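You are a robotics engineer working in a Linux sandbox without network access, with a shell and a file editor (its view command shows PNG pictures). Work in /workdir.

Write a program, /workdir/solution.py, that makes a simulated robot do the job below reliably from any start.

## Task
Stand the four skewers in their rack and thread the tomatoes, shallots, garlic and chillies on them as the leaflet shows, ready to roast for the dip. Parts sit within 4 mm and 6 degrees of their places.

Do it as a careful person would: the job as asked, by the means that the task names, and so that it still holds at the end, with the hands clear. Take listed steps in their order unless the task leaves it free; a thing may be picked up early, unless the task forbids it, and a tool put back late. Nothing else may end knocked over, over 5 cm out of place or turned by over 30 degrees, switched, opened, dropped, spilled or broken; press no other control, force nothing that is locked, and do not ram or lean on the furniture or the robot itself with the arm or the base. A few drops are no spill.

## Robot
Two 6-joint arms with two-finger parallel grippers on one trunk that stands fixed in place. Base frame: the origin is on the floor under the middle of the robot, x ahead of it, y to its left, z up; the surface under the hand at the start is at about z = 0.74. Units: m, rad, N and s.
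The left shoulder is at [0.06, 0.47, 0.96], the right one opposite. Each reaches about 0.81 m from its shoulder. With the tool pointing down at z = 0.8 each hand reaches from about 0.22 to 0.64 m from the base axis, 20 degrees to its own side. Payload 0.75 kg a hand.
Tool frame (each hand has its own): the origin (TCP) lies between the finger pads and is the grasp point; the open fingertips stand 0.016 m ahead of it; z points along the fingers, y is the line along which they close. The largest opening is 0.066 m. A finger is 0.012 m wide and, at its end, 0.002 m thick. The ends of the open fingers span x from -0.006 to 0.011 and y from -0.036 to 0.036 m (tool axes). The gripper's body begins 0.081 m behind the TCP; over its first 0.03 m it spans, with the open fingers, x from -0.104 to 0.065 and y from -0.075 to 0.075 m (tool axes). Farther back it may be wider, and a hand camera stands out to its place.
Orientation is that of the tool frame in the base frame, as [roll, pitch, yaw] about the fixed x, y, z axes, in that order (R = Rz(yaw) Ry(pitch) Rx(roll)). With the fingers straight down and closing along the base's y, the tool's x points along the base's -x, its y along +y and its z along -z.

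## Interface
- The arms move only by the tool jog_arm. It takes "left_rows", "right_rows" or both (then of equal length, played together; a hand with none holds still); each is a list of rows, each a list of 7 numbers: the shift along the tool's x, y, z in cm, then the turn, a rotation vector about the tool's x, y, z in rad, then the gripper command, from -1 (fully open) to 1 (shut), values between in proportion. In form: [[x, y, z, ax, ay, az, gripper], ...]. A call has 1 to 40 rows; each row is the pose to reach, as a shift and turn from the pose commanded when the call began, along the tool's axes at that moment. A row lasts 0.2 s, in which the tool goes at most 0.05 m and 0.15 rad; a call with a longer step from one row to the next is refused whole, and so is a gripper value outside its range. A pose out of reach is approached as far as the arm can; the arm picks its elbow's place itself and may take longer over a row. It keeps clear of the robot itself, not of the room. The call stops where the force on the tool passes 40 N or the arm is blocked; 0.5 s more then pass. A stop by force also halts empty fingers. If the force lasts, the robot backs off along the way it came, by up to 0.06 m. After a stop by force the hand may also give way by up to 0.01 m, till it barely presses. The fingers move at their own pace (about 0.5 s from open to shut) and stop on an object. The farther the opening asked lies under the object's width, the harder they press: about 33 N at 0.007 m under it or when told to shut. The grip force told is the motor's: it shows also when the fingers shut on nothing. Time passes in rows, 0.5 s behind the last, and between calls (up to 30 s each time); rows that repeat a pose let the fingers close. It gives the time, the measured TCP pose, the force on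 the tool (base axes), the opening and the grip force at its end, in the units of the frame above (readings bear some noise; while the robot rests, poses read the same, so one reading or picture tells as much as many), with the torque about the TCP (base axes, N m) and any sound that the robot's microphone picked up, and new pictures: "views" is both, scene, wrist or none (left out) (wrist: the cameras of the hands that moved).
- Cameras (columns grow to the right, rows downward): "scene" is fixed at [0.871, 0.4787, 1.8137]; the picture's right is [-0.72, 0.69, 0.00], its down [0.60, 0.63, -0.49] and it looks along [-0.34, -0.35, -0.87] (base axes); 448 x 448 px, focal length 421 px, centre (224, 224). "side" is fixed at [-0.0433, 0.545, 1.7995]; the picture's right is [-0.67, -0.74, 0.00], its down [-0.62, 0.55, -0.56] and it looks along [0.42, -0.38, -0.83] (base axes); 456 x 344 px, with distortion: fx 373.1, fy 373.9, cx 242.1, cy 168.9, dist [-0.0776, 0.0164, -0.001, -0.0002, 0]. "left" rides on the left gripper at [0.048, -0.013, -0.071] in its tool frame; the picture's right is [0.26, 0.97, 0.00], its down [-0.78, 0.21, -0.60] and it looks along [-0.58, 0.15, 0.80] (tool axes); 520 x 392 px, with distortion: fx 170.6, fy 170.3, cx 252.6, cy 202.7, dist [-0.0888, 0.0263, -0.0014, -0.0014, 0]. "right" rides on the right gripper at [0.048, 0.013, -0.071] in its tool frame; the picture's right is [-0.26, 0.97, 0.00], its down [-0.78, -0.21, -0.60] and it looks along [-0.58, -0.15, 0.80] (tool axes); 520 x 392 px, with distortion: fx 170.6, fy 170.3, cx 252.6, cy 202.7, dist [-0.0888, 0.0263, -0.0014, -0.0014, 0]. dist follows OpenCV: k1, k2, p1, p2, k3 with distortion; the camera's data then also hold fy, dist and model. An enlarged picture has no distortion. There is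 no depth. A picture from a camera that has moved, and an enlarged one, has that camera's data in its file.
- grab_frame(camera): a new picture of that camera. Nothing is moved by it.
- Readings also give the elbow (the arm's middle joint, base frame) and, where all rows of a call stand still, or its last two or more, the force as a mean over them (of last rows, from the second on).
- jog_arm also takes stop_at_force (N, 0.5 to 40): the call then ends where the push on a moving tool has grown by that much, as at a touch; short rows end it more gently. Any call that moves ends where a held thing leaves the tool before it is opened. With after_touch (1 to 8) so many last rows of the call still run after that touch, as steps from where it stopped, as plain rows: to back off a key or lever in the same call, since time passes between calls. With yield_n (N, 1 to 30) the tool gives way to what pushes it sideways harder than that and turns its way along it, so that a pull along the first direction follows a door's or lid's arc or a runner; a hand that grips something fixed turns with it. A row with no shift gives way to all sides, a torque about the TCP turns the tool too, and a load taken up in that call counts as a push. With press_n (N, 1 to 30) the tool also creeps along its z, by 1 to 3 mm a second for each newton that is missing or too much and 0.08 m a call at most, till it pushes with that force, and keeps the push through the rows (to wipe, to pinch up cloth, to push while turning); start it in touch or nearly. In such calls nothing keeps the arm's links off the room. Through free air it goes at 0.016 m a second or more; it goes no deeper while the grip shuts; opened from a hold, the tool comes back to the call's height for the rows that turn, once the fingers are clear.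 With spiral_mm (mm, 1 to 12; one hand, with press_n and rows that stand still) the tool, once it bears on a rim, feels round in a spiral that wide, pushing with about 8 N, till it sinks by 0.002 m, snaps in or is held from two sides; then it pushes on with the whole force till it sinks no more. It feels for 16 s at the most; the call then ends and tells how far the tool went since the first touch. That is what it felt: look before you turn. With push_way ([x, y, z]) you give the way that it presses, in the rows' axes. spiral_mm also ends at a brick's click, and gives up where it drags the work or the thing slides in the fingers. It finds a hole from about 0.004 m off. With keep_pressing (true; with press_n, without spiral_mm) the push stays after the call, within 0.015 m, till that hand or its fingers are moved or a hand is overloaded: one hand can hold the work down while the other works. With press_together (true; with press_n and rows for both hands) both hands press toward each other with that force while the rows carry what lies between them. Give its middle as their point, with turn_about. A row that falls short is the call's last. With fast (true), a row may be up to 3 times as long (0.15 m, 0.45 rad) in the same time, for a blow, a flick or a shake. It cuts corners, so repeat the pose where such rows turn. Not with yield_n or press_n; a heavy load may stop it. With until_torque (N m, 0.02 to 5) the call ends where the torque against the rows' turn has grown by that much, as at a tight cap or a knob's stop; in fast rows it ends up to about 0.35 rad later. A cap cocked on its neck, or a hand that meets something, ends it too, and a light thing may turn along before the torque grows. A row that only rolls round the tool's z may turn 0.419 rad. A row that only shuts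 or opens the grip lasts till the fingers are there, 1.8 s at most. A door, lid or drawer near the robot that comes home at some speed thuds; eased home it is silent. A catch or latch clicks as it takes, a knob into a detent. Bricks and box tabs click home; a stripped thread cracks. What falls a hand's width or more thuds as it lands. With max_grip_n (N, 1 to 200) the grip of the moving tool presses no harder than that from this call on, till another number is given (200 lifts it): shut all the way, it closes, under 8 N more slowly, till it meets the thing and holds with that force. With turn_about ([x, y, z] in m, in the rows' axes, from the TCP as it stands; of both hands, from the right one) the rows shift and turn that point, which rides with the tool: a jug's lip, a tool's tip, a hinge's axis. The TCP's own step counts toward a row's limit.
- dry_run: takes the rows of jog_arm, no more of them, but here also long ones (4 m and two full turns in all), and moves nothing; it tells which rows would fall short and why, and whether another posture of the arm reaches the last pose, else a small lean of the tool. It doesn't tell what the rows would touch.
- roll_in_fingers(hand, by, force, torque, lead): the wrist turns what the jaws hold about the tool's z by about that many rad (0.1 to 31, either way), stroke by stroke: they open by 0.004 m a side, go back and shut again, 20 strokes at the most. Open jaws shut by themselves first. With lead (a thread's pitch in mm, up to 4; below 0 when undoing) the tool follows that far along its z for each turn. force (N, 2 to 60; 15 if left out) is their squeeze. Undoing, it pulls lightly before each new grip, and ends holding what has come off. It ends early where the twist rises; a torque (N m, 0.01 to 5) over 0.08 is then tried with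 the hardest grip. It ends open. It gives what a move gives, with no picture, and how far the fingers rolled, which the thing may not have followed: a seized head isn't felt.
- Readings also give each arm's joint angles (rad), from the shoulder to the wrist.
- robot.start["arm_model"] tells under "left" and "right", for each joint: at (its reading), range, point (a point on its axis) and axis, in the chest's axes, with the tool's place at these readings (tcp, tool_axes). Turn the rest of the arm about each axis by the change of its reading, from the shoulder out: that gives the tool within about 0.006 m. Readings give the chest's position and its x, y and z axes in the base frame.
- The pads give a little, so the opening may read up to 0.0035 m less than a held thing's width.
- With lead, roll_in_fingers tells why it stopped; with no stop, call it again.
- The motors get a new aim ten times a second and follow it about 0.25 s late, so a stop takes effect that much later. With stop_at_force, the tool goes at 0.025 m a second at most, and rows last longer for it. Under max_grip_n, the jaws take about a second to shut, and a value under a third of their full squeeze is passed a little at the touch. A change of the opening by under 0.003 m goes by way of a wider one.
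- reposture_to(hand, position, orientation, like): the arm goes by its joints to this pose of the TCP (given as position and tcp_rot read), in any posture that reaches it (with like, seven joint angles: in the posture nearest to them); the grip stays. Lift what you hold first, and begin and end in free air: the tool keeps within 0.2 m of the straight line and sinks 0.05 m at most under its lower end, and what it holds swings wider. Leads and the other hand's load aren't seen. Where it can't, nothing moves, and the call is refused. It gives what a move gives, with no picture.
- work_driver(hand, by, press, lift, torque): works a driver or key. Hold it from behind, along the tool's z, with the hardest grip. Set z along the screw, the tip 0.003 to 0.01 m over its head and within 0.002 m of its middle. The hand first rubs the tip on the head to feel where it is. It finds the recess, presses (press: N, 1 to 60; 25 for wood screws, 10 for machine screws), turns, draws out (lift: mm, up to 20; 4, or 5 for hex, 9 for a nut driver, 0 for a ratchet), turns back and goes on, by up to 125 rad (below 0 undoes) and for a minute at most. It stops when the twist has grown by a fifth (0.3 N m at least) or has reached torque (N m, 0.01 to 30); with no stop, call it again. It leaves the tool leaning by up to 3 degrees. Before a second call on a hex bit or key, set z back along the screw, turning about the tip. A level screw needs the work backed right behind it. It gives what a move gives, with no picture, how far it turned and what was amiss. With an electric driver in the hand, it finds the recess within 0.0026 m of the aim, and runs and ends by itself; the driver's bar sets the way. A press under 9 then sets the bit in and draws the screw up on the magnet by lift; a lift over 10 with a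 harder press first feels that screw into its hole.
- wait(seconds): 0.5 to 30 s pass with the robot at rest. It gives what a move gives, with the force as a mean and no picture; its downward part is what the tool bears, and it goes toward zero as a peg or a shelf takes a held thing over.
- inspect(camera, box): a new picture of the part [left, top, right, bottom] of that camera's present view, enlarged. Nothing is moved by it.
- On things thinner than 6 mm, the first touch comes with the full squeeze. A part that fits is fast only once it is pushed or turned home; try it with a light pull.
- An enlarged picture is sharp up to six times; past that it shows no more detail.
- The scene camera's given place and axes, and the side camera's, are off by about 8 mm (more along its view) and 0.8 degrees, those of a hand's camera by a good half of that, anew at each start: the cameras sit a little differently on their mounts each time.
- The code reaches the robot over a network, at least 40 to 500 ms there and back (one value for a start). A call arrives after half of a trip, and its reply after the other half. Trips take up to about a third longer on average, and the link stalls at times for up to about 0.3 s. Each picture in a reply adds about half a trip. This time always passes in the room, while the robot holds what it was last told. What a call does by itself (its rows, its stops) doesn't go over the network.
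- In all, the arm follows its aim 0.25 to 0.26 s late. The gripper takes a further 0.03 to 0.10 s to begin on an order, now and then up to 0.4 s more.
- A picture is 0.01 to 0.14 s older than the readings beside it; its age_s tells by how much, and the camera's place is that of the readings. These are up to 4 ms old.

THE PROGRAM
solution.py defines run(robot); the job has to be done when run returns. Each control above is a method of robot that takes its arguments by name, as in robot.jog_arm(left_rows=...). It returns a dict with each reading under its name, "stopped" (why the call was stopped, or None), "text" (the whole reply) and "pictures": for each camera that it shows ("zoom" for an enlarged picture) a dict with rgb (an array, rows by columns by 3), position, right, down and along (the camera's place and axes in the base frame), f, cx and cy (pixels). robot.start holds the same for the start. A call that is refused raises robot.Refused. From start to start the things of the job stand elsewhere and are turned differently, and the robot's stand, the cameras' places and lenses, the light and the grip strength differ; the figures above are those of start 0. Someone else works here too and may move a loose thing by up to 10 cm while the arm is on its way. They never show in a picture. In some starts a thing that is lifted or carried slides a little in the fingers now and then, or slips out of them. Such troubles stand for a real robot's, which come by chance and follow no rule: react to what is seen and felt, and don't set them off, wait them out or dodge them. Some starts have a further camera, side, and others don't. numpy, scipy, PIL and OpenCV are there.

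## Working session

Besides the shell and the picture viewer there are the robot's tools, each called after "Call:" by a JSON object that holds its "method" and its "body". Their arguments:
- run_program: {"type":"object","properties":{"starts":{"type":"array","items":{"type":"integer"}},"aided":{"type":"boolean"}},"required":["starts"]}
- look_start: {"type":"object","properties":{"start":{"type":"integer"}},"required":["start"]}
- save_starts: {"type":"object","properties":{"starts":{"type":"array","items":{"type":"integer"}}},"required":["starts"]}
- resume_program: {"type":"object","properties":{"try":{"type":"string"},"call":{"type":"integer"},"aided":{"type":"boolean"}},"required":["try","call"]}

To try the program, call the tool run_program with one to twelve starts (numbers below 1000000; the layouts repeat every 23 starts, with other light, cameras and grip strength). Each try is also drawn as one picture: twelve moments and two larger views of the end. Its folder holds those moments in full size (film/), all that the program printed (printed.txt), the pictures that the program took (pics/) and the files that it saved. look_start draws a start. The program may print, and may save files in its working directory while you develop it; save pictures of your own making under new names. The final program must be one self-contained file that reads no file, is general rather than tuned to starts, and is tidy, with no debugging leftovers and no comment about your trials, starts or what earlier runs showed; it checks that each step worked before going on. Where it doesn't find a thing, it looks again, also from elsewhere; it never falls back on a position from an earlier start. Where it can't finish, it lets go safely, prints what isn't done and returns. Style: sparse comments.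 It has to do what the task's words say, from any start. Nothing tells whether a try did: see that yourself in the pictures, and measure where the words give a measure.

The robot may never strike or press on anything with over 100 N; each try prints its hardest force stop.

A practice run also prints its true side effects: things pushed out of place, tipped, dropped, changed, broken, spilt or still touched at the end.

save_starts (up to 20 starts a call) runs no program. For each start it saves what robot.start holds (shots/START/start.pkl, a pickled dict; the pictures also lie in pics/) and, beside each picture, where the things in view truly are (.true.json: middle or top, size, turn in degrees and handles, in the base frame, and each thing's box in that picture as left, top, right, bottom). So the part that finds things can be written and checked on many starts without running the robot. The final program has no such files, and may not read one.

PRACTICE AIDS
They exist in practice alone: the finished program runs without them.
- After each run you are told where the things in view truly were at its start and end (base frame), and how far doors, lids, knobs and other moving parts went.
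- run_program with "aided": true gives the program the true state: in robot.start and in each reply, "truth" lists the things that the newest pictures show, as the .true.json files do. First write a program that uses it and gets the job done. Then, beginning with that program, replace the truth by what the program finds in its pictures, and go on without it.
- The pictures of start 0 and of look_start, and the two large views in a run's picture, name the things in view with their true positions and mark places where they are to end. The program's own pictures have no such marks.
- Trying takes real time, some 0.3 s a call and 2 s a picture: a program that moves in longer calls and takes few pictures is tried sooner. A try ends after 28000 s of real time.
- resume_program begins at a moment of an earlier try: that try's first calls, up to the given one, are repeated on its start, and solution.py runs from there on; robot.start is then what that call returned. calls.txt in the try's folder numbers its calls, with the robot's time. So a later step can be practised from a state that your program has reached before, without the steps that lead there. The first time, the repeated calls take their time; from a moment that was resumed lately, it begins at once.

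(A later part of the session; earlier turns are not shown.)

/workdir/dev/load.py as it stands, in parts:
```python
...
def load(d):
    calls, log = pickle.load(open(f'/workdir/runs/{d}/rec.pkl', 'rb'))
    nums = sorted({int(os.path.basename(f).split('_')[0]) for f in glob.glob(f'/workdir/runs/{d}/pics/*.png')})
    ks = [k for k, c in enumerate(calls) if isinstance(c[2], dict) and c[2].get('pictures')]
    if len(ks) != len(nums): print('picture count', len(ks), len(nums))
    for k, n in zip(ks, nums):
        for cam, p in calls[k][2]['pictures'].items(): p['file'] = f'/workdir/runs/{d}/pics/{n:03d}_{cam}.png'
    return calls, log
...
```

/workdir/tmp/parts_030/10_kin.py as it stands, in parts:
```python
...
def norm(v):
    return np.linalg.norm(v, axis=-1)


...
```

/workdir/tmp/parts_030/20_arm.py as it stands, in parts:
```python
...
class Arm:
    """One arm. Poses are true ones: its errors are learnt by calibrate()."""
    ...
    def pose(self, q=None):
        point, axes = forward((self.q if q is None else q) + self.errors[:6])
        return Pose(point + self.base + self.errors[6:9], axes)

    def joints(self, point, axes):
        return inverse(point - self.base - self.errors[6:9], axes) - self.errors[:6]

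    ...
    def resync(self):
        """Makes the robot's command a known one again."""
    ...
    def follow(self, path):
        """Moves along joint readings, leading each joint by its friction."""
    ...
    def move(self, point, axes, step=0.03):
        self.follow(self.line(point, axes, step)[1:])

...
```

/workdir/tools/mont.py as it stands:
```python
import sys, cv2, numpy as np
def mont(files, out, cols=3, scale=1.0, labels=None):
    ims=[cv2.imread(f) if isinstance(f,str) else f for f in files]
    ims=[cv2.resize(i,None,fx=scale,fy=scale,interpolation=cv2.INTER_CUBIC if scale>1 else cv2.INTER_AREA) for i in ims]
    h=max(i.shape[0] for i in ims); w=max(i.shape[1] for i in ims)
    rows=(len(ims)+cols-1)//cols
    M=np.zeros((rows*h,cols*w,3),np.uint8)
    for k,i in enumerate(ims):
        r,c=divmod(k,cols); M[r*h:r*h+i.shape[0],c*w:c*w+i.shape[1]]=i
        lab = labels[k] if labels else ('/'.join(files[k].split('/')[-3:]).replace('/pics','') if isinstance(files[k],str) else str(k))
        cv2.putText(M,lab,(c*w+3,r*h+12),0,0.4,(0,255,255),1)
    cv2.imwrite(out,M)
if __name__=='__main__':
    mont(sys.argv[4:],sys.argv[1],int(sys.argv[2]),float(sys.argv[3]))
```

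View /workdir/tmp/a.png

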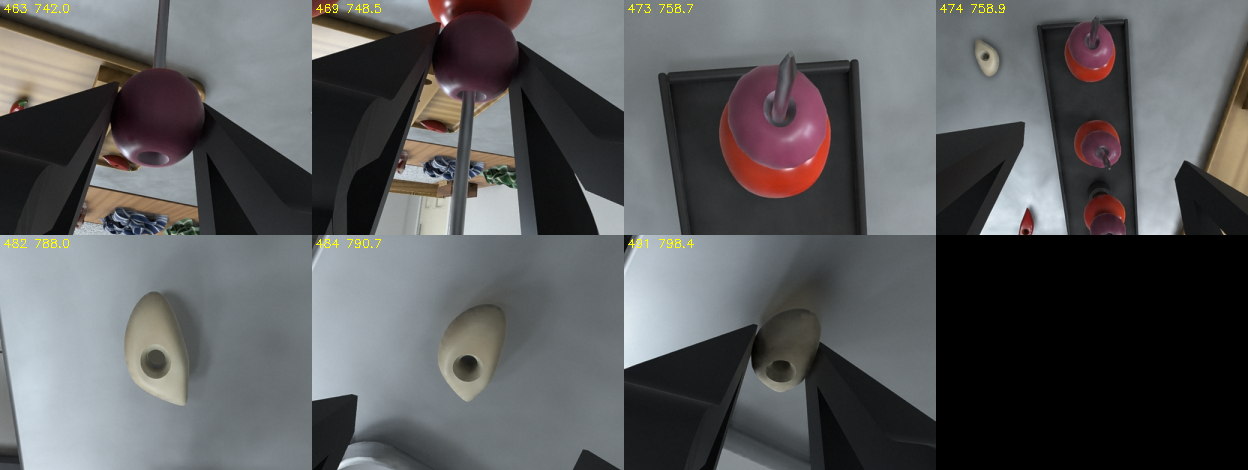

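View /workdir/tmp/b.png

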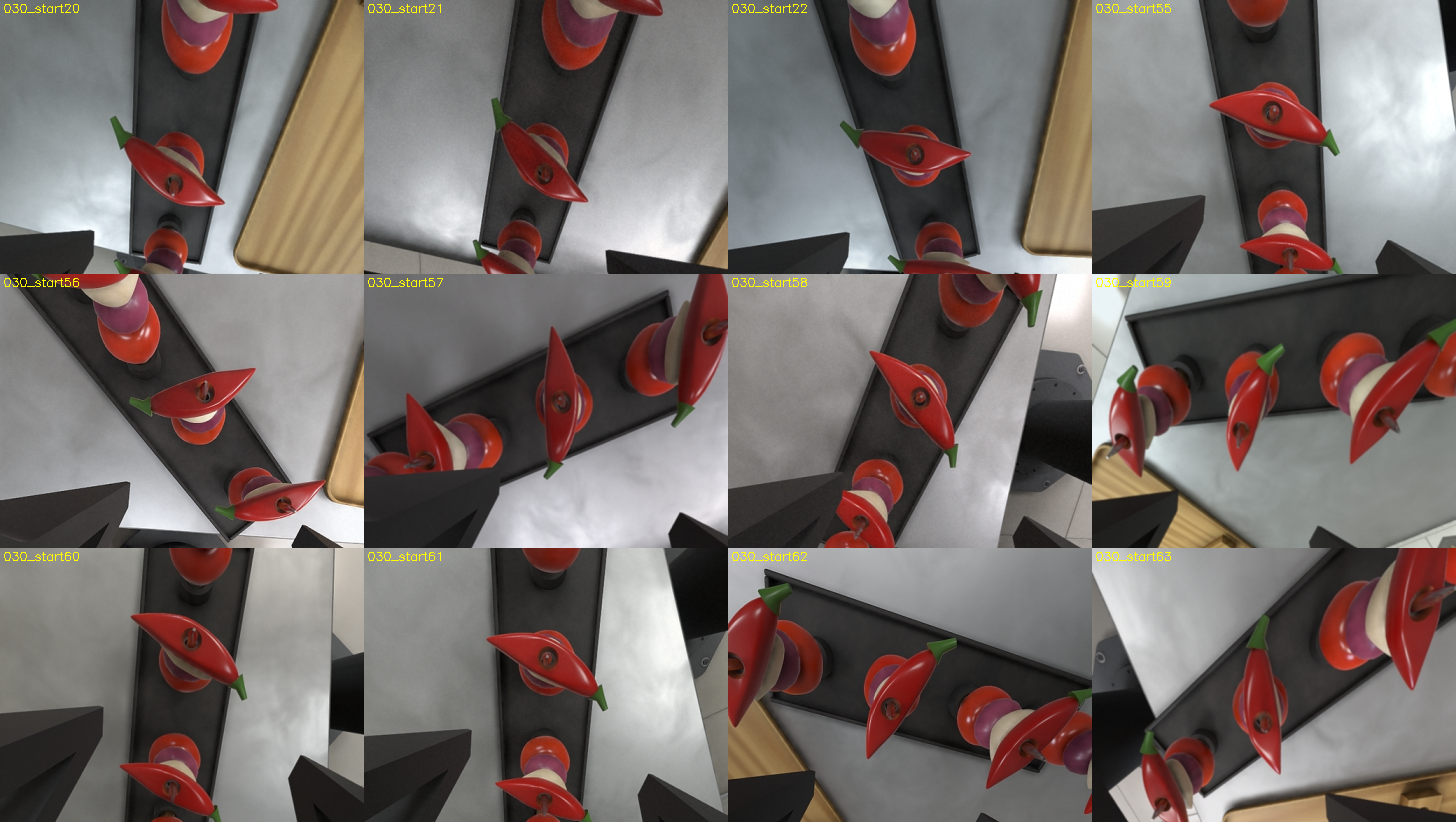

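```bash
cd /workdir && cat > solution.py <<'E'
def run(robot):
    print(robot.start['text'][:1500])
    for cam in ('scene', 'left', 'side'):
        try: robot.grab_frame(camera=cam)
        except Exception as e: print(cam, e)
E
```

```text
(no output)
```

Call:
{"method": "resume_program", "body": {"try": "030_start22", "call": 476, "aided": true}}

```text
start 22: the program ran to its end; ended at 773 s after 3 calls; force stops 1, the hardest at 40 N; side effects: none; picture: runs/031_start22/film.png
truly, at the start (base frame, m): skewer rack middle [0.539, -0.035, 0.756], turned -176.0 degrees; skewer middle [0.52, -0.181, 0.826], turned -90.0 degrees; skewer middle [0.521, -0.241, 0.826], turned -90.0 degrees; skewer middle [0.521, -0.301, 0.826], turned -90.0 degrees; skewer middle [0.521, -0.361, 0.826], turned -90.0 degrees; small tomato middle [0.518, 0.195, 0.756], turned 175.0 degrees; small tomato middle [0.577, 0.35, 0.761], turned 32.0 degrees; small tomato middle [0.433, 0.383, 0.761], turned -37.0 degrees; small tomato middle [0.658, 0.41, 0.756], turned 26.0 degrees; shallot middle [0.545, 0.108, 0.753], turned 48.0 degrees; shallot middle [0.292, 0.12, 0.753], turned 80.0 degrees; shallot middle [0.479, 0.586, 0.753], turned -126.0 degrees; shallot middle [0.605, 0.472, 0.758], turned -20.0 degrees; garlic clove middle [0.301, 0.554, 0.748], turned -66.0 degrees; garlic clove middle [0.668, 0.12, 0.748], turned -42.0 degrees; garlic clove middle [0.485, 0.122, 0.748], turned 28.0 degrees
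truly, at the end (base frame, m): skewer rack middle [0.401, -0.01, 0.756], turned -161.0 degrees; skewer middle [0.434, 0.002, 0.829], turned -38.0 degrees; skewer middle [0.368, -0.02, 0.829], turned 8.0 degrees; skewer middle [0.501, 0.024, 0.829], turned 141.0 degrees; skewer middle [0.302, -0.043, 0.829], turned -88.0 degrees; small tomato middle [0.368, -0.021, 0.815], turned -55.0 degrees; small tomato middle [0.434, 0.002, 0.815], turned -158.0 degrees; small tomato middle [0.303, -0.043, 0.815], turned -37.0 degrees; small tomato middle [0.501, 0.023, 0.815], turned -54.0 degrees; shallot middle [0.434, 0.001, 0.845], turned 89.0 degrees; shallot middle [0.303, -0.044, 0.845], turned -92.0 degrees; shallot middle [0.368, -0.021, 0.845], turned -91.0 degrees; shallot middle [0.502, 0.024, 0.845], turned -94.0 degrees; garlic clove middle [0.301, 0.554, 0.748], turned -66.0 degrees; garlic clove middle [0.668, 0.12, 0.748], turned -42.0 degrees; garlic clove middle [0.485, 0.122, 0.748], turned 28.0 degrees
clock: 772.9
left_position: [0.2926, 0.5855, 0.8217]
left_tcp_rot: [-3.088, -0.164, -1.471]
left_contact_force: [-0.7, -0.5, -1.7]
left_mean force: [40.14, 5.06, -7.79]
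left_moment: [-0.1, 0.05, -0.24]
left_grip_width: 0.066
left_finger_force: 0.0
left_joint angles: [-0.592, 0.066, 0.0, 2.414, 0.265, 0.709, 0.874]
left_elbow: [0.1259, 0.514, 1.255]
right_position: [0.2411, -0.4775, 1.0813]
right_tcp_rot: [-3.087, -0.04, -3.098]
right_contact_force: [0.4, 0.8, 0.2]
right_mean force: [0.53, 0.13, 0.01]
right_moment: [0.0, -0.02, 0.01]
right_grip_width: 0.066
right_finger_force: 0.0
right_joint angles: [0.017, -0.562, 0.0, 2.016, -0.056, 1.726, -0.035]
right_elbow: [-0.049, -0.472, 1.2459]
left joints allow a turn about the tool's z of: [3.84, -2.094]
chest position: [-0.0001, 0.0001, 0.96]
chest axes: [[1.0, 0.0002, 0.0], [-0.0002, 1.0, 0.0], [0.0, 0.0, 1.0]]
stops so far: 1, the hardest at 40 N
stopped in row 22 (left hand): the force on the tool passed its limit at 40 N (the readings are from after the stop); the commanded pose is now the measured one
```

```bash
cd /workdir && cp tmp/final_030.py solution.py; ls runs | tail -2; ls runs/031*/pics
```

```text
030_start63
031_start22
526_scene.json
526_scene.png
527_left.json
527_left.png
528_side.json
528_side.png
```

```bash
cd /workdir && python tools/mont.py tmp/a.png 3 1.1 runs/031_start22/pics/526_scene.png runs/031_start22/pics/527_left.png runs/031_start22/pics/528_side.png
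```

```text
(no output)
```

View /workdir/tmp/a.png

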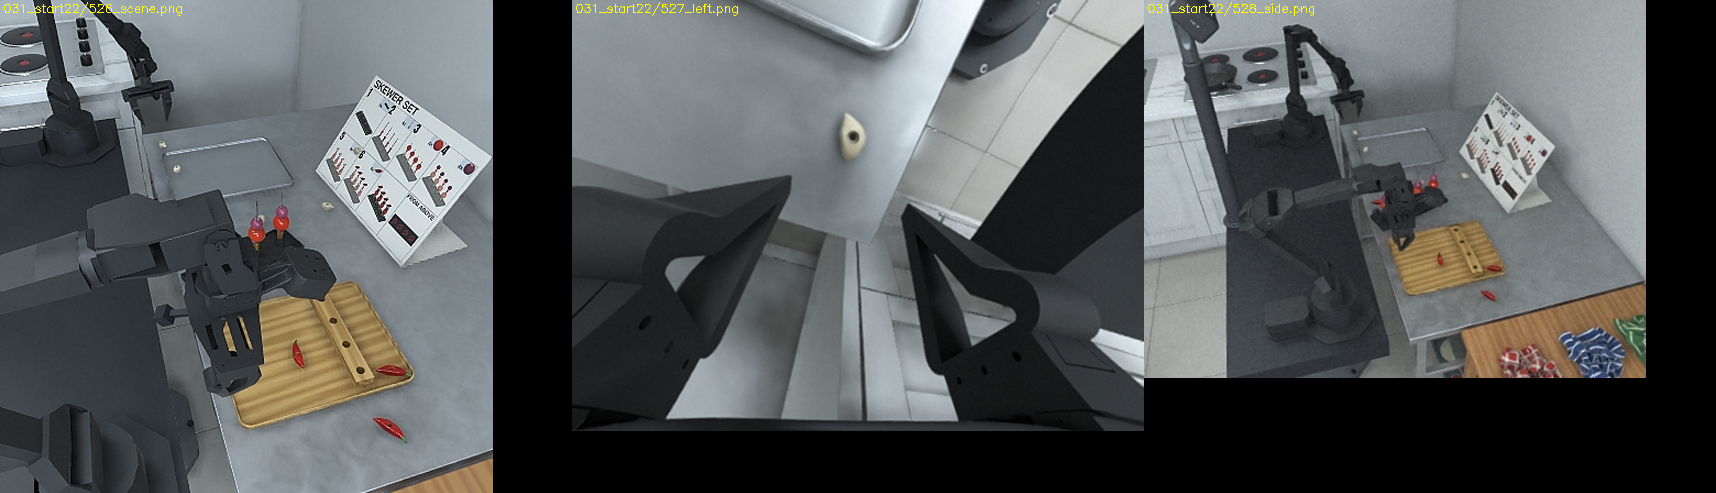

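```bash
cd /workdir && cat > tmp/t45.py <<'E'
import pickle,glob,numpy as np
np.set_printoptions(precision=2,suppress=True,linewidth=200)
rows=[]
for f in sorted(glob.glob('runs/02[2489]_*/rec.pkl')):
    calls,_=pickle.load(open(f,'rb'))
    for k,(n,kw,r) in enumerate(calls):
        if n!='jog_arm' or not isinstance(r,dict): continue
        side='left' if 'left_rows' in kw else 'right'
        F=np.array(r.get(side+'_mean force',r[side+'_contact_force'])); p=np.array(r[side+'_position'])
        b=np.array([0.06,0.47 if side=='left' else -0.47]); d=p[:2]-b; rr=np.linalg.norm(d)
        rows.append((np.linalg.norm(F),F[:2]@d/rr,F[2],rr,p[2],[x for x in kw['_by'] if x not in('send','follow','_dropping','move')][0],f[5:-8],k))
rows.sort(reverse=True)
print(len(rows))
for r in rows[:22]: print('%.1f radial %.1f z %.1f | r %.2f h %.2f'%r[:5],*r[5:])
A=np.array([r[:5] for r in rows if r[5]=='travel'])
for lo in np.arange(0.15,0.7,0.05):
    m=(A[:,3]>=lo)&(A[:,3]<lo+0.05)&(A[:,4]<0.9)
    if m.any(): print('r %.2f n %d median %.1f p95 %.1f max %.1f'%(lo,m.sum(),*np.percentile(A[m,0],[50,95,100])))
E
python tmp/t45.py
```

```text
21463
28.4 radial -19.1 z 20.9 | r 0.53 h 0.78 lower 028_start4 884
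27.7 radial 27.0 z -0.5 | r 0.59 h 0.91 seat 024_start42 701
27.6 radial 27.2 z 4.7 | r 0.64 h 0.98 travel 028_start15 645
27.5 radial 27.3 z 2.9 | r 0.66 h 0.95 thread 024_start46 668
27.4 radial 26.9 z 0.9 | r 0.59 h 0.92 enter 024_start42 699
27.3 radial 26.9 z 4.5 | r 0.58 h 0.95 thread 024_start47 655
27.2 radial 26.6 z -5.1 | r 0.61 h 0.76 take 028_start13 730
27.2 radial 27.0 z -2.2 | r 0.71 h 0.87 settle 024_start47 117
27.1 radial 27.0 z -2.0 | r 0.64 h 0.87 settle 022_start24 141
27.0 radial 25.6 z -7.6 | r 0.65 h 0.77 take 024_start54 623
27.0 radial 26.7 z 3.9 | r 0.55 h 0.94 thread 028_start15 1013
26.9 radial 26.9 z 1.9 | r 0.57 h 0.92 enter 028_start13 870
26.9 radial 26.4 z 0.7 | r 0.59 h 0.92 enter 022_start19 779
26.8 radial 26.2 z 0.6 | r 0.60 h 0.90 lower 024_start42 703
26.7 radial 26.1 z 2.5 | r 0.59 h 0.94 settle 022_start19 777
26.7 radial 26.7 z -0.2 | r 0.68 h 0.89 lower 024_start48 714
26.7 radial 26.6 z 2.3 | r 0.55 h 0.94 settle 028_start15 1015
26.7 radial 17.8 z 19.8 | r 0.54 h 0.84 lower 022_start26 359
26.6 radial 26.6 z 0.9 | r 0.64 h 0.92 enter 029_start18 364
26.4 radial 26.3 z 2.1 | r 0.53 h 0.92 enter 024_start49 601
26.4 radial 25.8 z 0.1 | r 0.66 h 0.95 settle 022_start19 308
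26.3 radial 25.2 z -7.0 | r 0.59 h 0.77 draw_rack 024_start42 80
r 0.15 n 3 median 6.3 p95 8.6 max 8.8
r 0.20 n 13 median 7.2 p95 9.1 max 9.6
r 0.25 n 58 median 7.9 p95 10.3 max 10.4
r 0.30 n 164 median 5.4 p95 9.9 max 10.4
r 0.35 n 214 median 6.9 p95 11.0 max 12.6
r 0.40 n 366 median 8.7 p95 12.6 max 14.1
r 0.45 n 391 median 5.8 p95 14.2 max 19.7
r 0.50 n 384 median 6.4 p95 19.1 max 25.2
r 0.55 n 336 median 15.4 p95 21.7 max 25.3
r 0.60 n 293 median 17.7 p95 22.2 max 24.6
r 0.65 n 166 median 16.4 p95 21.9 max 23.7
```

```bash
cd /workdir && ls runs/030_start22 runs/031_start22; cat > dev/exp7.py <<'E'

def run(robot):
    start = dict(robot.start); start['pictures'] = {'left': robot.grab_frame(camera='left')['pictures']['left']}
    start['arm_model'] = {'left': {'point': [None, [0.06, 0.47, 0.0]]}}; start['chest position'] = [0, 0, 0.96]
    class R:
        Refused = robot.Refused
        def __getattr__(s, n): return start if n == 'start' else getattr(robot, n)
    arm = Arm(R(), 'left'); arm.resync()
    np.set_printoptions(precision=3, suppress=True)
    axes = Rotation.from_euler('xyz', [-3.088, -0.164, -1.471]).as_matrix(); p = np.array([0.2926, 0.5855, 0.8217])
    def show(tag): print(tag, arm.pose().point, arm.q, arm.reply.get('left_mean force'), arm.reply['left_moment'])
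    show('from')
    arm.follow(np.linspace(arm.q, arm.joints(p + [0, 0, 0.15], axes), 12)[1:]); show('over')
    for d in ([0,0,.1],[0,0,.06],[0,0,.03],[0,0,.015],[0,0,0],[0,0,-.01],[0,0,0],[-.005,0,0],[-.01,0,0],[-.015,0,0],[-.02,0,0],[-.025,0,0]):
        try: arm.move(p + d, axes, step=0.008)
        except Trouble as e: print(e); show(d); break
        show(d)
        if norm(np.array(arm.reply.get('left_mean force', [0,0,0]))) > 18: break
    robot.grab_frame(camera='scene'); robot.grab_frame(camera='left'); robot.inspect(camera='side', box=[110, 10, 250, 140])
E
cat parts/10* parts/20* parts/30* dev/exp7.py > solution.py
```

```text
runs/030_start22:
calls.txt
film
film.png
pics
printed.txt
solution.py

runs/031_start22:
calls.txt
film
film.png
pics
printed.txt
solution.py
```

Call:
{"method": "resume_program", "body": {"try": "030_start22", "call": 475, "aided": true}}

```text
start 22: the program ran to its end; ended at 792 s after 19 calls; force stops 1, the hardest at 40 N; side effects: none; picture: runs/032_start22/film.png
truly, at the start (base frame, m): skewer rack middle [0.539, -0.035, 0.756], turned -176.0 degrees; skewer middle [0.52, -0.181, 0.826], turned -90.0 degrees; skewer middle [0.521, -0.241, 0.826], turned -90.0 degrees; skewer middle [0.521, -0.301, 0.826], turned -90.0 degrees; skewer middle [0.521, -0.361, 0.826], turned -90.0 degrees; small tomato middle [0.518, 0.195, 0.756], turned 175.0 degrees; small tomato middle [0.577, 0.35, 0.761], turned 32.0 degrees; small tomato middle [0.433, 0.383, 0.761], turned -37.0 degrees; small tomato middle [0.658, 0.41, 0.756], turned 26.0 degrees; shallot middle [0.545, 0.108, 0.753], turned 48.0 degrees; shallot middle [0.292, 0.12, 0.753], turned 80.0 degrees; shallot middle [0.479, 0.586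, 0.753], turned -126.0 degrees; shallot middle [0.605, 0.472, 0.758], turned -20.0 degrees; garlic clove middle [0.301, 0.554, 0.748], turned -66.0 degrees; garlic clove middle [0.668, 0.12, 0.748], turned -42.0 degrees; garlic clove middle [0.485, 0.122, 0.748], turned 28.0 degrees
truly, at the end (base frame, m): skewer rack middle [0.401, -0.01, 0.756], turned -161.0 degrees; skewer middle [0.434, 0.002, 0.829], turned -38.0 degrees; skewer middle [0.368, -0.02, 0.829], turned 8.0 degrees; skewer middle [0.501, 0.024, 0.829], turned 141.0 degrees; skewer middle [0.302, -0.043, 0.829], turned -88.0 degrees; small tomato middle [0.368, -0.021, 0.815], turned -55.0 degrees; small tomato middle [0.434, 0.002, 0.815], turned -158.0 degrees; small tomato middle [0.303, -0.043, 0.815], turned -37.0 degrees; small tomato middle [0.501, 0.023, 0.815], turned -54.0 degrees; shallot middle [0.434, 0.001, 0.845], turned 89.0 degrees; shallot middle [0.303, -0.044, 0.845], turned -92.0 degrees; shallot middle [0.368, -0.021, 0.845], turned -91.0 degrees; shallot middle [0.502, 0.024, 0.845], turned -94.0 degrees; garlic clove middle [0.301, 0.554, 0.748], turned -66.0 degrees; garlic clove middle [0.668, 0.12, 0.748], turned -42.0 degrees; garlic clove middle [0.485, 0.122, 0.748], turned 28.0 degrees
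from [0.458 0.492 0.859] [ 0.092  0.31   1.86  -0.087  0.961  0.032] None [-0.01, -0.22, 0.05]
over [0.293 0.585 0.971] [ 0.586 -0.259  2.161 -0.175  1.278 -1.035] None [0.2, -0.12, -0.01]
[0, 0, 0.1] [0.292 0.586 0.922] [ 0.597 -0.191  2.275 -0.194  1.095 -0.993] None [-0.13, 0.19, -0.08]
[0, 0, 0.06] [0.293 0.585 0.883] [ 0.589 -0.105  2.341 -0.21   0.946 -0.962] None [-0.14, 0.26, -0.06]
[0, 0, 0.03] [0.293 0.586 0.853] [ 0.592 -0.026  2.382 -0.231  0.831 -0.919] None [-0.13, 0.21, -0.09]
[0, 0, 0.015] [0.292 0.586 0.838] [ 0.595  0.018  2.4   -0.246  0.772 -0.899] None [-0.13, 0.19, -0.06]
[0, 0, 0] [0.293 0.585 0.822] [ 0.592  0.067  2.414 -0.264  0.71  -0.879] None [-0.14, 0.19, -0.05]
[0, 0, -0.01] [0.293 0.586 0.812] [ 0.589  0.099  2.422 -0.269  0.664 -0.866] None [-0.11, 0.22, -0.14]
[0, 0, 0] [0.292 0.586 0.82 ] [ 0.591  0.071  2.415 -0.259  0.708 -0.875] None [0.16, -0.22, 0.04]
[-0.005, 0, 0] [0.29  0.586 0.821] [ 0.597  0.057  2.43  -0.266  0.695 -0.834] None [-0.45, 0.54, -0.66]
[-0.01, 0, 0] [0.286 0.585 0.821] [ 0.601  0.052  2.438 -0.259  0.701 -0.804] None [-0.29, 0.69, -1.11]
[-0.015, 0, 0] [0.282 0.583 0.822] [ 0.607  0.039  2.453 -0.266  0.695 -0.751] None [-0.72, 1.56, -1.99]
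[-0.02, 0, 0] [0.279 0.583 0.822] [ 0.611  0.034  2.462 -0.26   0.696 -0.718] None [-0.8, 1.83, -2.5]
stopped in row 3 (left hand): the force on the tool passed its limit at 40 N (the readings are from after the stop); the commanded pose is now the measured one
[-0.025, 0, 0] [0.276 0.582 0.822] [ 0.616  0.026  2.471 -0.261  0.696 -0.671] None [0.21, -0.13, 0.0]
```

```bash
cd /workdir && cp tmp/final_030.py solution.py; ls runs/032*/pics
```

```text
525_left.json
525_left.png
541_scene.json
541_scene.png
542_left.json
542_left.png
543_zoom.json
543_zoom.png
```

```bash
cd /workdir; cmp solution.py tmp/final_030.py && echo same; ls runs/032_start22/pics | tail -8; cat parts/60_scene.py
```

```text
same
525_left.json
525_left.png
541_scene.json
541_scene.png
542_left.json
542_left.png
543_zoom.json
543_zoom.png


def moved(beads, pose):
    return np.c_[pose[0] + beads[:, :3] @ pose[1].T, beads[:, 3:]]


def upright(place):
    return Pose(place[0], rot(2, place[1]))


def rim(size, top, radius=0.003, thickness=0.0035):
    x, y = (size - thickness) / 2
    xs, ys = (np.linspace(-k, k, int(k / 0.005)) for k in (x, y))
    return np.r_[lattice(xs, [-y, y], [top - radius], [radius]), lattice([-x, x], ys, [top - radius], [radius])]


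# Obstacles are sets of beads: x, y, z, radius.
RACK_BEADS = np.r_[rim(RACK_SIZE, RIM), lattice(SOCKETS[:, 0], [0], [0.012, 0.022], [0.015])]
TRAY_BEADS = rim(TRAY_SIZE, RIM)
HOLDER_BEADS = np.concatenate([rim(HOLDER_SIZE, top, 0.006, 0.012) for top in (HOLDER_TOP, HOLDER_TOP - 0.01)])
LEAFLET_BEADS = moved(lattice([0.012], np.linspace(-0.205, 0.205, 17), np.linspace(0, 0.29, 12), [0.015]),
                      (np.zeros(3), rot(1, rad(25))))


def tip_heading(rack_yaw):
    """Where the tips are to point; the rack looks the same from both sides, so away from the robot."""
    return wrap(rack_yaw + TIP_ANGLE + rad(45), np.pi) - rad(45)


class Thing:
    def __init__(self, kind, point, axes):
        self.kind, self.pose = kind, Pose(point, axes)
        self.socket = None
        self.lost = self.askew = self.twisted = self.tipped = self.hemmed = False
        self.fetches = self.mendings = self.sought = 0
        self.size = 1.0

    @property
    def point(self):
        return self.pose.point

    def fallen(self):
        return self.kind is SKEWER and self.pose.axes[2, 2] < 0.7

    def next_up(self):
        """The side that is to come up next, in its own frame; turning it over takes two goes."""
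        return np.array([0.0, 1.0, 0.0]) if self.pose.axes[2, 2] < -0.5 else UP

    def hulls(self, pose=None):
        return [moved(hull, pose or self.pose) for hull in self.kind.hulls]


class Scene:
    """What is known to lie where."""

    def __init__(self, views):
        self.things, self.holder = [], None
        self.rack = find_rack(views)
        self.leaflet = find_leaflet(views)
        self.find_fixtures(views)

    def find_fixtures(self, views):
        self.shift_rack(find_rack(views))
        self.board, self.tray = find_trays(views)
        corners = slab(*TRAY_SIZE, 0, 0)
        self.front = min(moved(corners, upright(tray))[:, 0].min() for tray in (self.board, self.tray))
        if sum(t.kind is SKEWER for t in self.mounted()) < len(SOCKETS):
            self.holder = find_holder(views, self.board) or self.holder
        if not self.holder:
            raise Trouble('the skewers were not found')

    def shift_rack(self, place):
        """Notes the rack's new place; whatever stands on it goes with it."""
        yaw = tip_heading(place.yaw) - TIP_ANGLE
        if self.mounted():
            yaw = self.rack.yaw + wrap(place.yaw - self.rack.yaw, np.pi)
        place = Place(np.r_[place.point[:2], np.clip(place.point[2], TABLE - 0.004, TABLE + 0.004)], yaw)
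        motion = carry(upright(place), invert(upright(self.rack)))
        for thing in self.mounted():
            thing.pose = carry(motion, thing.pose)
        self.rack = place

    def mounted(self):
        return [t for t in self.things if t.socket is not None]

    def loose(self, *kinds):
        return [t for t in self.things if t.socket is None and t.kind in kinds]

    def lacks(self, kind):
        return sum(t.kind is kind for t in self.things) < len(SOCKETS)

    def over_trays(self, points):
        return np.minimum(beyond(self.board, TRAY_SIZE, points), beyond(self.tray, TRAY_SIZE, points))

    def floor(self, points):
        return TABLE + PLATE * (self.over_trays(points) < 0)

    def resting_height(self, kind, point):
        """The height of a vegetable's middle, unless it may lie on something."""
        gap = self.over_trays(point)
        near = min(beyond(self.rack, RACK_SIZE, point), beyond(self.holder, HOLDER_SIZE, point))
        clear = (gap > 0.012 or gap < -0.022) and near > 0.01
        return self.floor(point) + kind.half if clear else None

    def sockets(self):
        return moved(SOCKETS + SEAT * UP, upright(self.rack))

    def stack(self, socket):
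        return sorted((t for t in self.things if t.socket == socket), key=lambda t: t.point[2])

    def obstacles(self, ignore=(), rack=True):
        fixed = [(TRAY_BEADS, self.board), (TRAY_BEADS, self.tray), (HOLDER_BEADS, self.holder),
                 (LEAFLET_BEADS, self.leaflet)] + [(RACK_BEADS, self.rack)] * rack
        return np.concatenate([moved(beads, upright(place)) for beads, place in fixed]
                              + [moved(t.kind.beads, t.pose) for t in self.things if t not in ignore])


def box(xs, ys, zs):
    return lattice(xs, ys, zs) / 1000


def faces(points):
    return np.unique(ConvexHull(points).equations.round(6), axis=0).astype(np.float32)


PALM = [box((-30, 30), (-75, 75), (-125, -81)), box((-104, 0), (-24, 24), (-140, -83)),
        box((30, 67), (-36, 36), (-115, -62)), box((-48, 48), (-48, 48), (-235, -110))]
STAND_CORNER, MAST_RADIUS, SHOULDER_RADIUS = np.array([0.176, 0.823]), 0.11, 0.105
PALM_FACES = [faces(piece) for piece in PALM]
FINGER_FACES = [faces(BLADE + [0, 0, 0.001]), faces(KNUCKLE)]


def clearance(arm, pose, opening, beads, load=None, shutting=False):
    """Least gap between the beads and the hand, its forearm and its load, for each of many poses."""
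    points, axes = pose
    opening = np.broadcast_to(opening, len(points))
    gaps = np.empty(len(points))
    q = arm.joints(points, axes)
    for k in range(0, len(points), 200):
        p, a = points[k:k + 200], axes[k:k + 200]
        wrist = p - HAND * a[..., 2]
        back = -(rot(2, q[k:k + 200, 0]) @ rot(1, q[k:k + 200, 1] + q[k:k + 200, 2]))[..., 2]
        corners = p[:, None] + np.concatenate(PALM) @ a.transpose(0, 2, 1)
        stand = corners[..., ::2] - STAND_CORNER
        shoulder = norm((corners - arm.base)[..., :2]) - SHOULDER_RADIUS + np.maximum(corners[..., 2] - 1.0, 0)
        low = np.min([corners[..., 2].min(-1) - TABLE - PLATE, norm(wrist[:, :2]) - MAST_RADIUS, shoulder.min(-1),
                      (norm(np.maximum(stand, 0)) + np.minimum(stand.max(-1), 0)).min(-1) - 0.015], 0)
        i, j = np.nonzero(norm(beads[:, :3] - p[:, None]) < 0.11 + 2 * np.clip(beads[:, 2] - p[:, 2:] + 0.04, 0, 0.15))
        local = np.einsum('ki,kij->kj', beads[j, :3] - p[i], a[i]).astype(np.float32)
        side = np.c_[local[:, 0], np.abs(local[:, 1]) - opening[k + i] / 2, local[:, 2]]
        if shutting:
            side[:, 1] = np.maximum(side[:, 1], 0)
        gap = np.min([(side @ f[:, :3].T + f[:, 3]).max(-1, initial=-1) for f in FINGER_FACES]
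                     + [(local @ f[:, :3].T + f[:, 3]).max(-1, initial=-1) for f in PALM_FACES], 0)
        offset = beads[j, :3] - wrist[i]
        along = np.clip((offset * back[i]).sum(-1), 0, FOREARM)
        gap = np.minimum(gap, norm(offset - along[:, None] * back[i]) - 0.04)
        if load is not None:
            gap = np.minimum(gap, (norm(local[:, None] - load[:, :3]) - load[:, 3]).min(-1, initial=1))
            low = np.minimum(low, (p[:, 2:] + a[:, 2] @ load[:, :3].T - load[:, 3]).min(-1) - TABLE)
        np.minimum.at(low, i, gap - beads[j, 3])
        gaps[k:k + 200] = low
    return gaps
```

View /workdir/runs/032_start22/pics/541_scene.png

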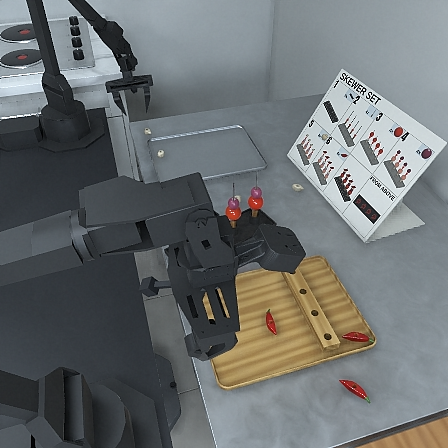

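View /workdir/runs/032_start22/pics/543_zoom.png

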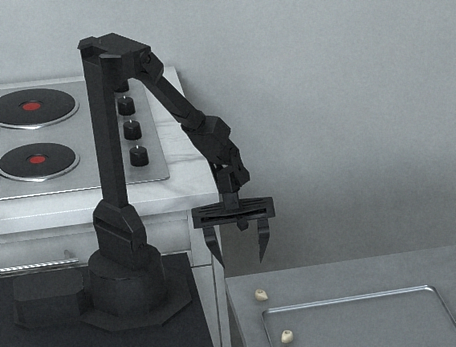

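View /workdir/runs/032_start22/pics/542_left.png

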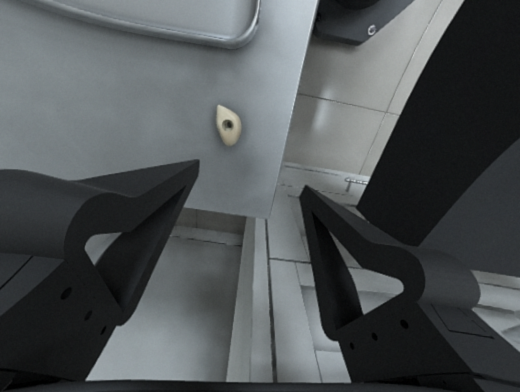

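```bash
cd /workdir; ls shots | sort -n | tr '\n' ' '; ls shots/22/pics; cat tools/mont.py; cat runs/032_start22/pics/541_scene.json 2>/dev/null | head -c 600
```

```text
0 1 2 3 4 5 6 7 8 9 10 11 12 13 14 15 16 17 18 19 import sys, cv2, numpy as np
def mont(files, out, cols=3, scale=1.0, labels=None):
    ims=[cv2.imread(f) if isinstance(f,str) else f for f in files]
    ims=[cv2.resize(i,None,fx=scale,fy=scale,interpolation=cv2.INTER_CUBIC if scale>1 else cv2.INTER_AREA) for i in ims]
    h=max(i.shape[0] for i in ims); w=max(i.shape[1] for i in ims)
    rows=(len(ims)+cols-1)//cols
    M=np.zeros((rows*h,cols*w,3),np.uint8)
    for k,i in enumerate(ims):
        r,c=divmod(k,cols); M[r*h:r*h+i.shape[0],c*w:c*w+i.shape[1]]=i
        lab = labels[k] if labels else ('/'.join(files[k].split('/')[-3:]).replace('/pics','') if isinstance(files[k],str) else str(k))
        cv2.putText(M,lab,(c*w+3,r*h+12),0,0.4,(0,255,255),1)
    cv2.imwrite(out,M)
if __name__=='__main__':
    mont(sys.argv[4:],sys.argv[1],int(sys.argv[2]),float(sys.argv[3]))
{"position": [0.1805, -0.7637, 1.5305], "right": [0.9604, -0.2787, 0.0], "down": [-0.1907, -0.6571, -0.7293], "along": [0.2032, 0.7004, -0.6842], "f": 434.0, "cx": 224.0, "cy": 224.0, "age_s": 0.022}# Notes (dev only)
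```

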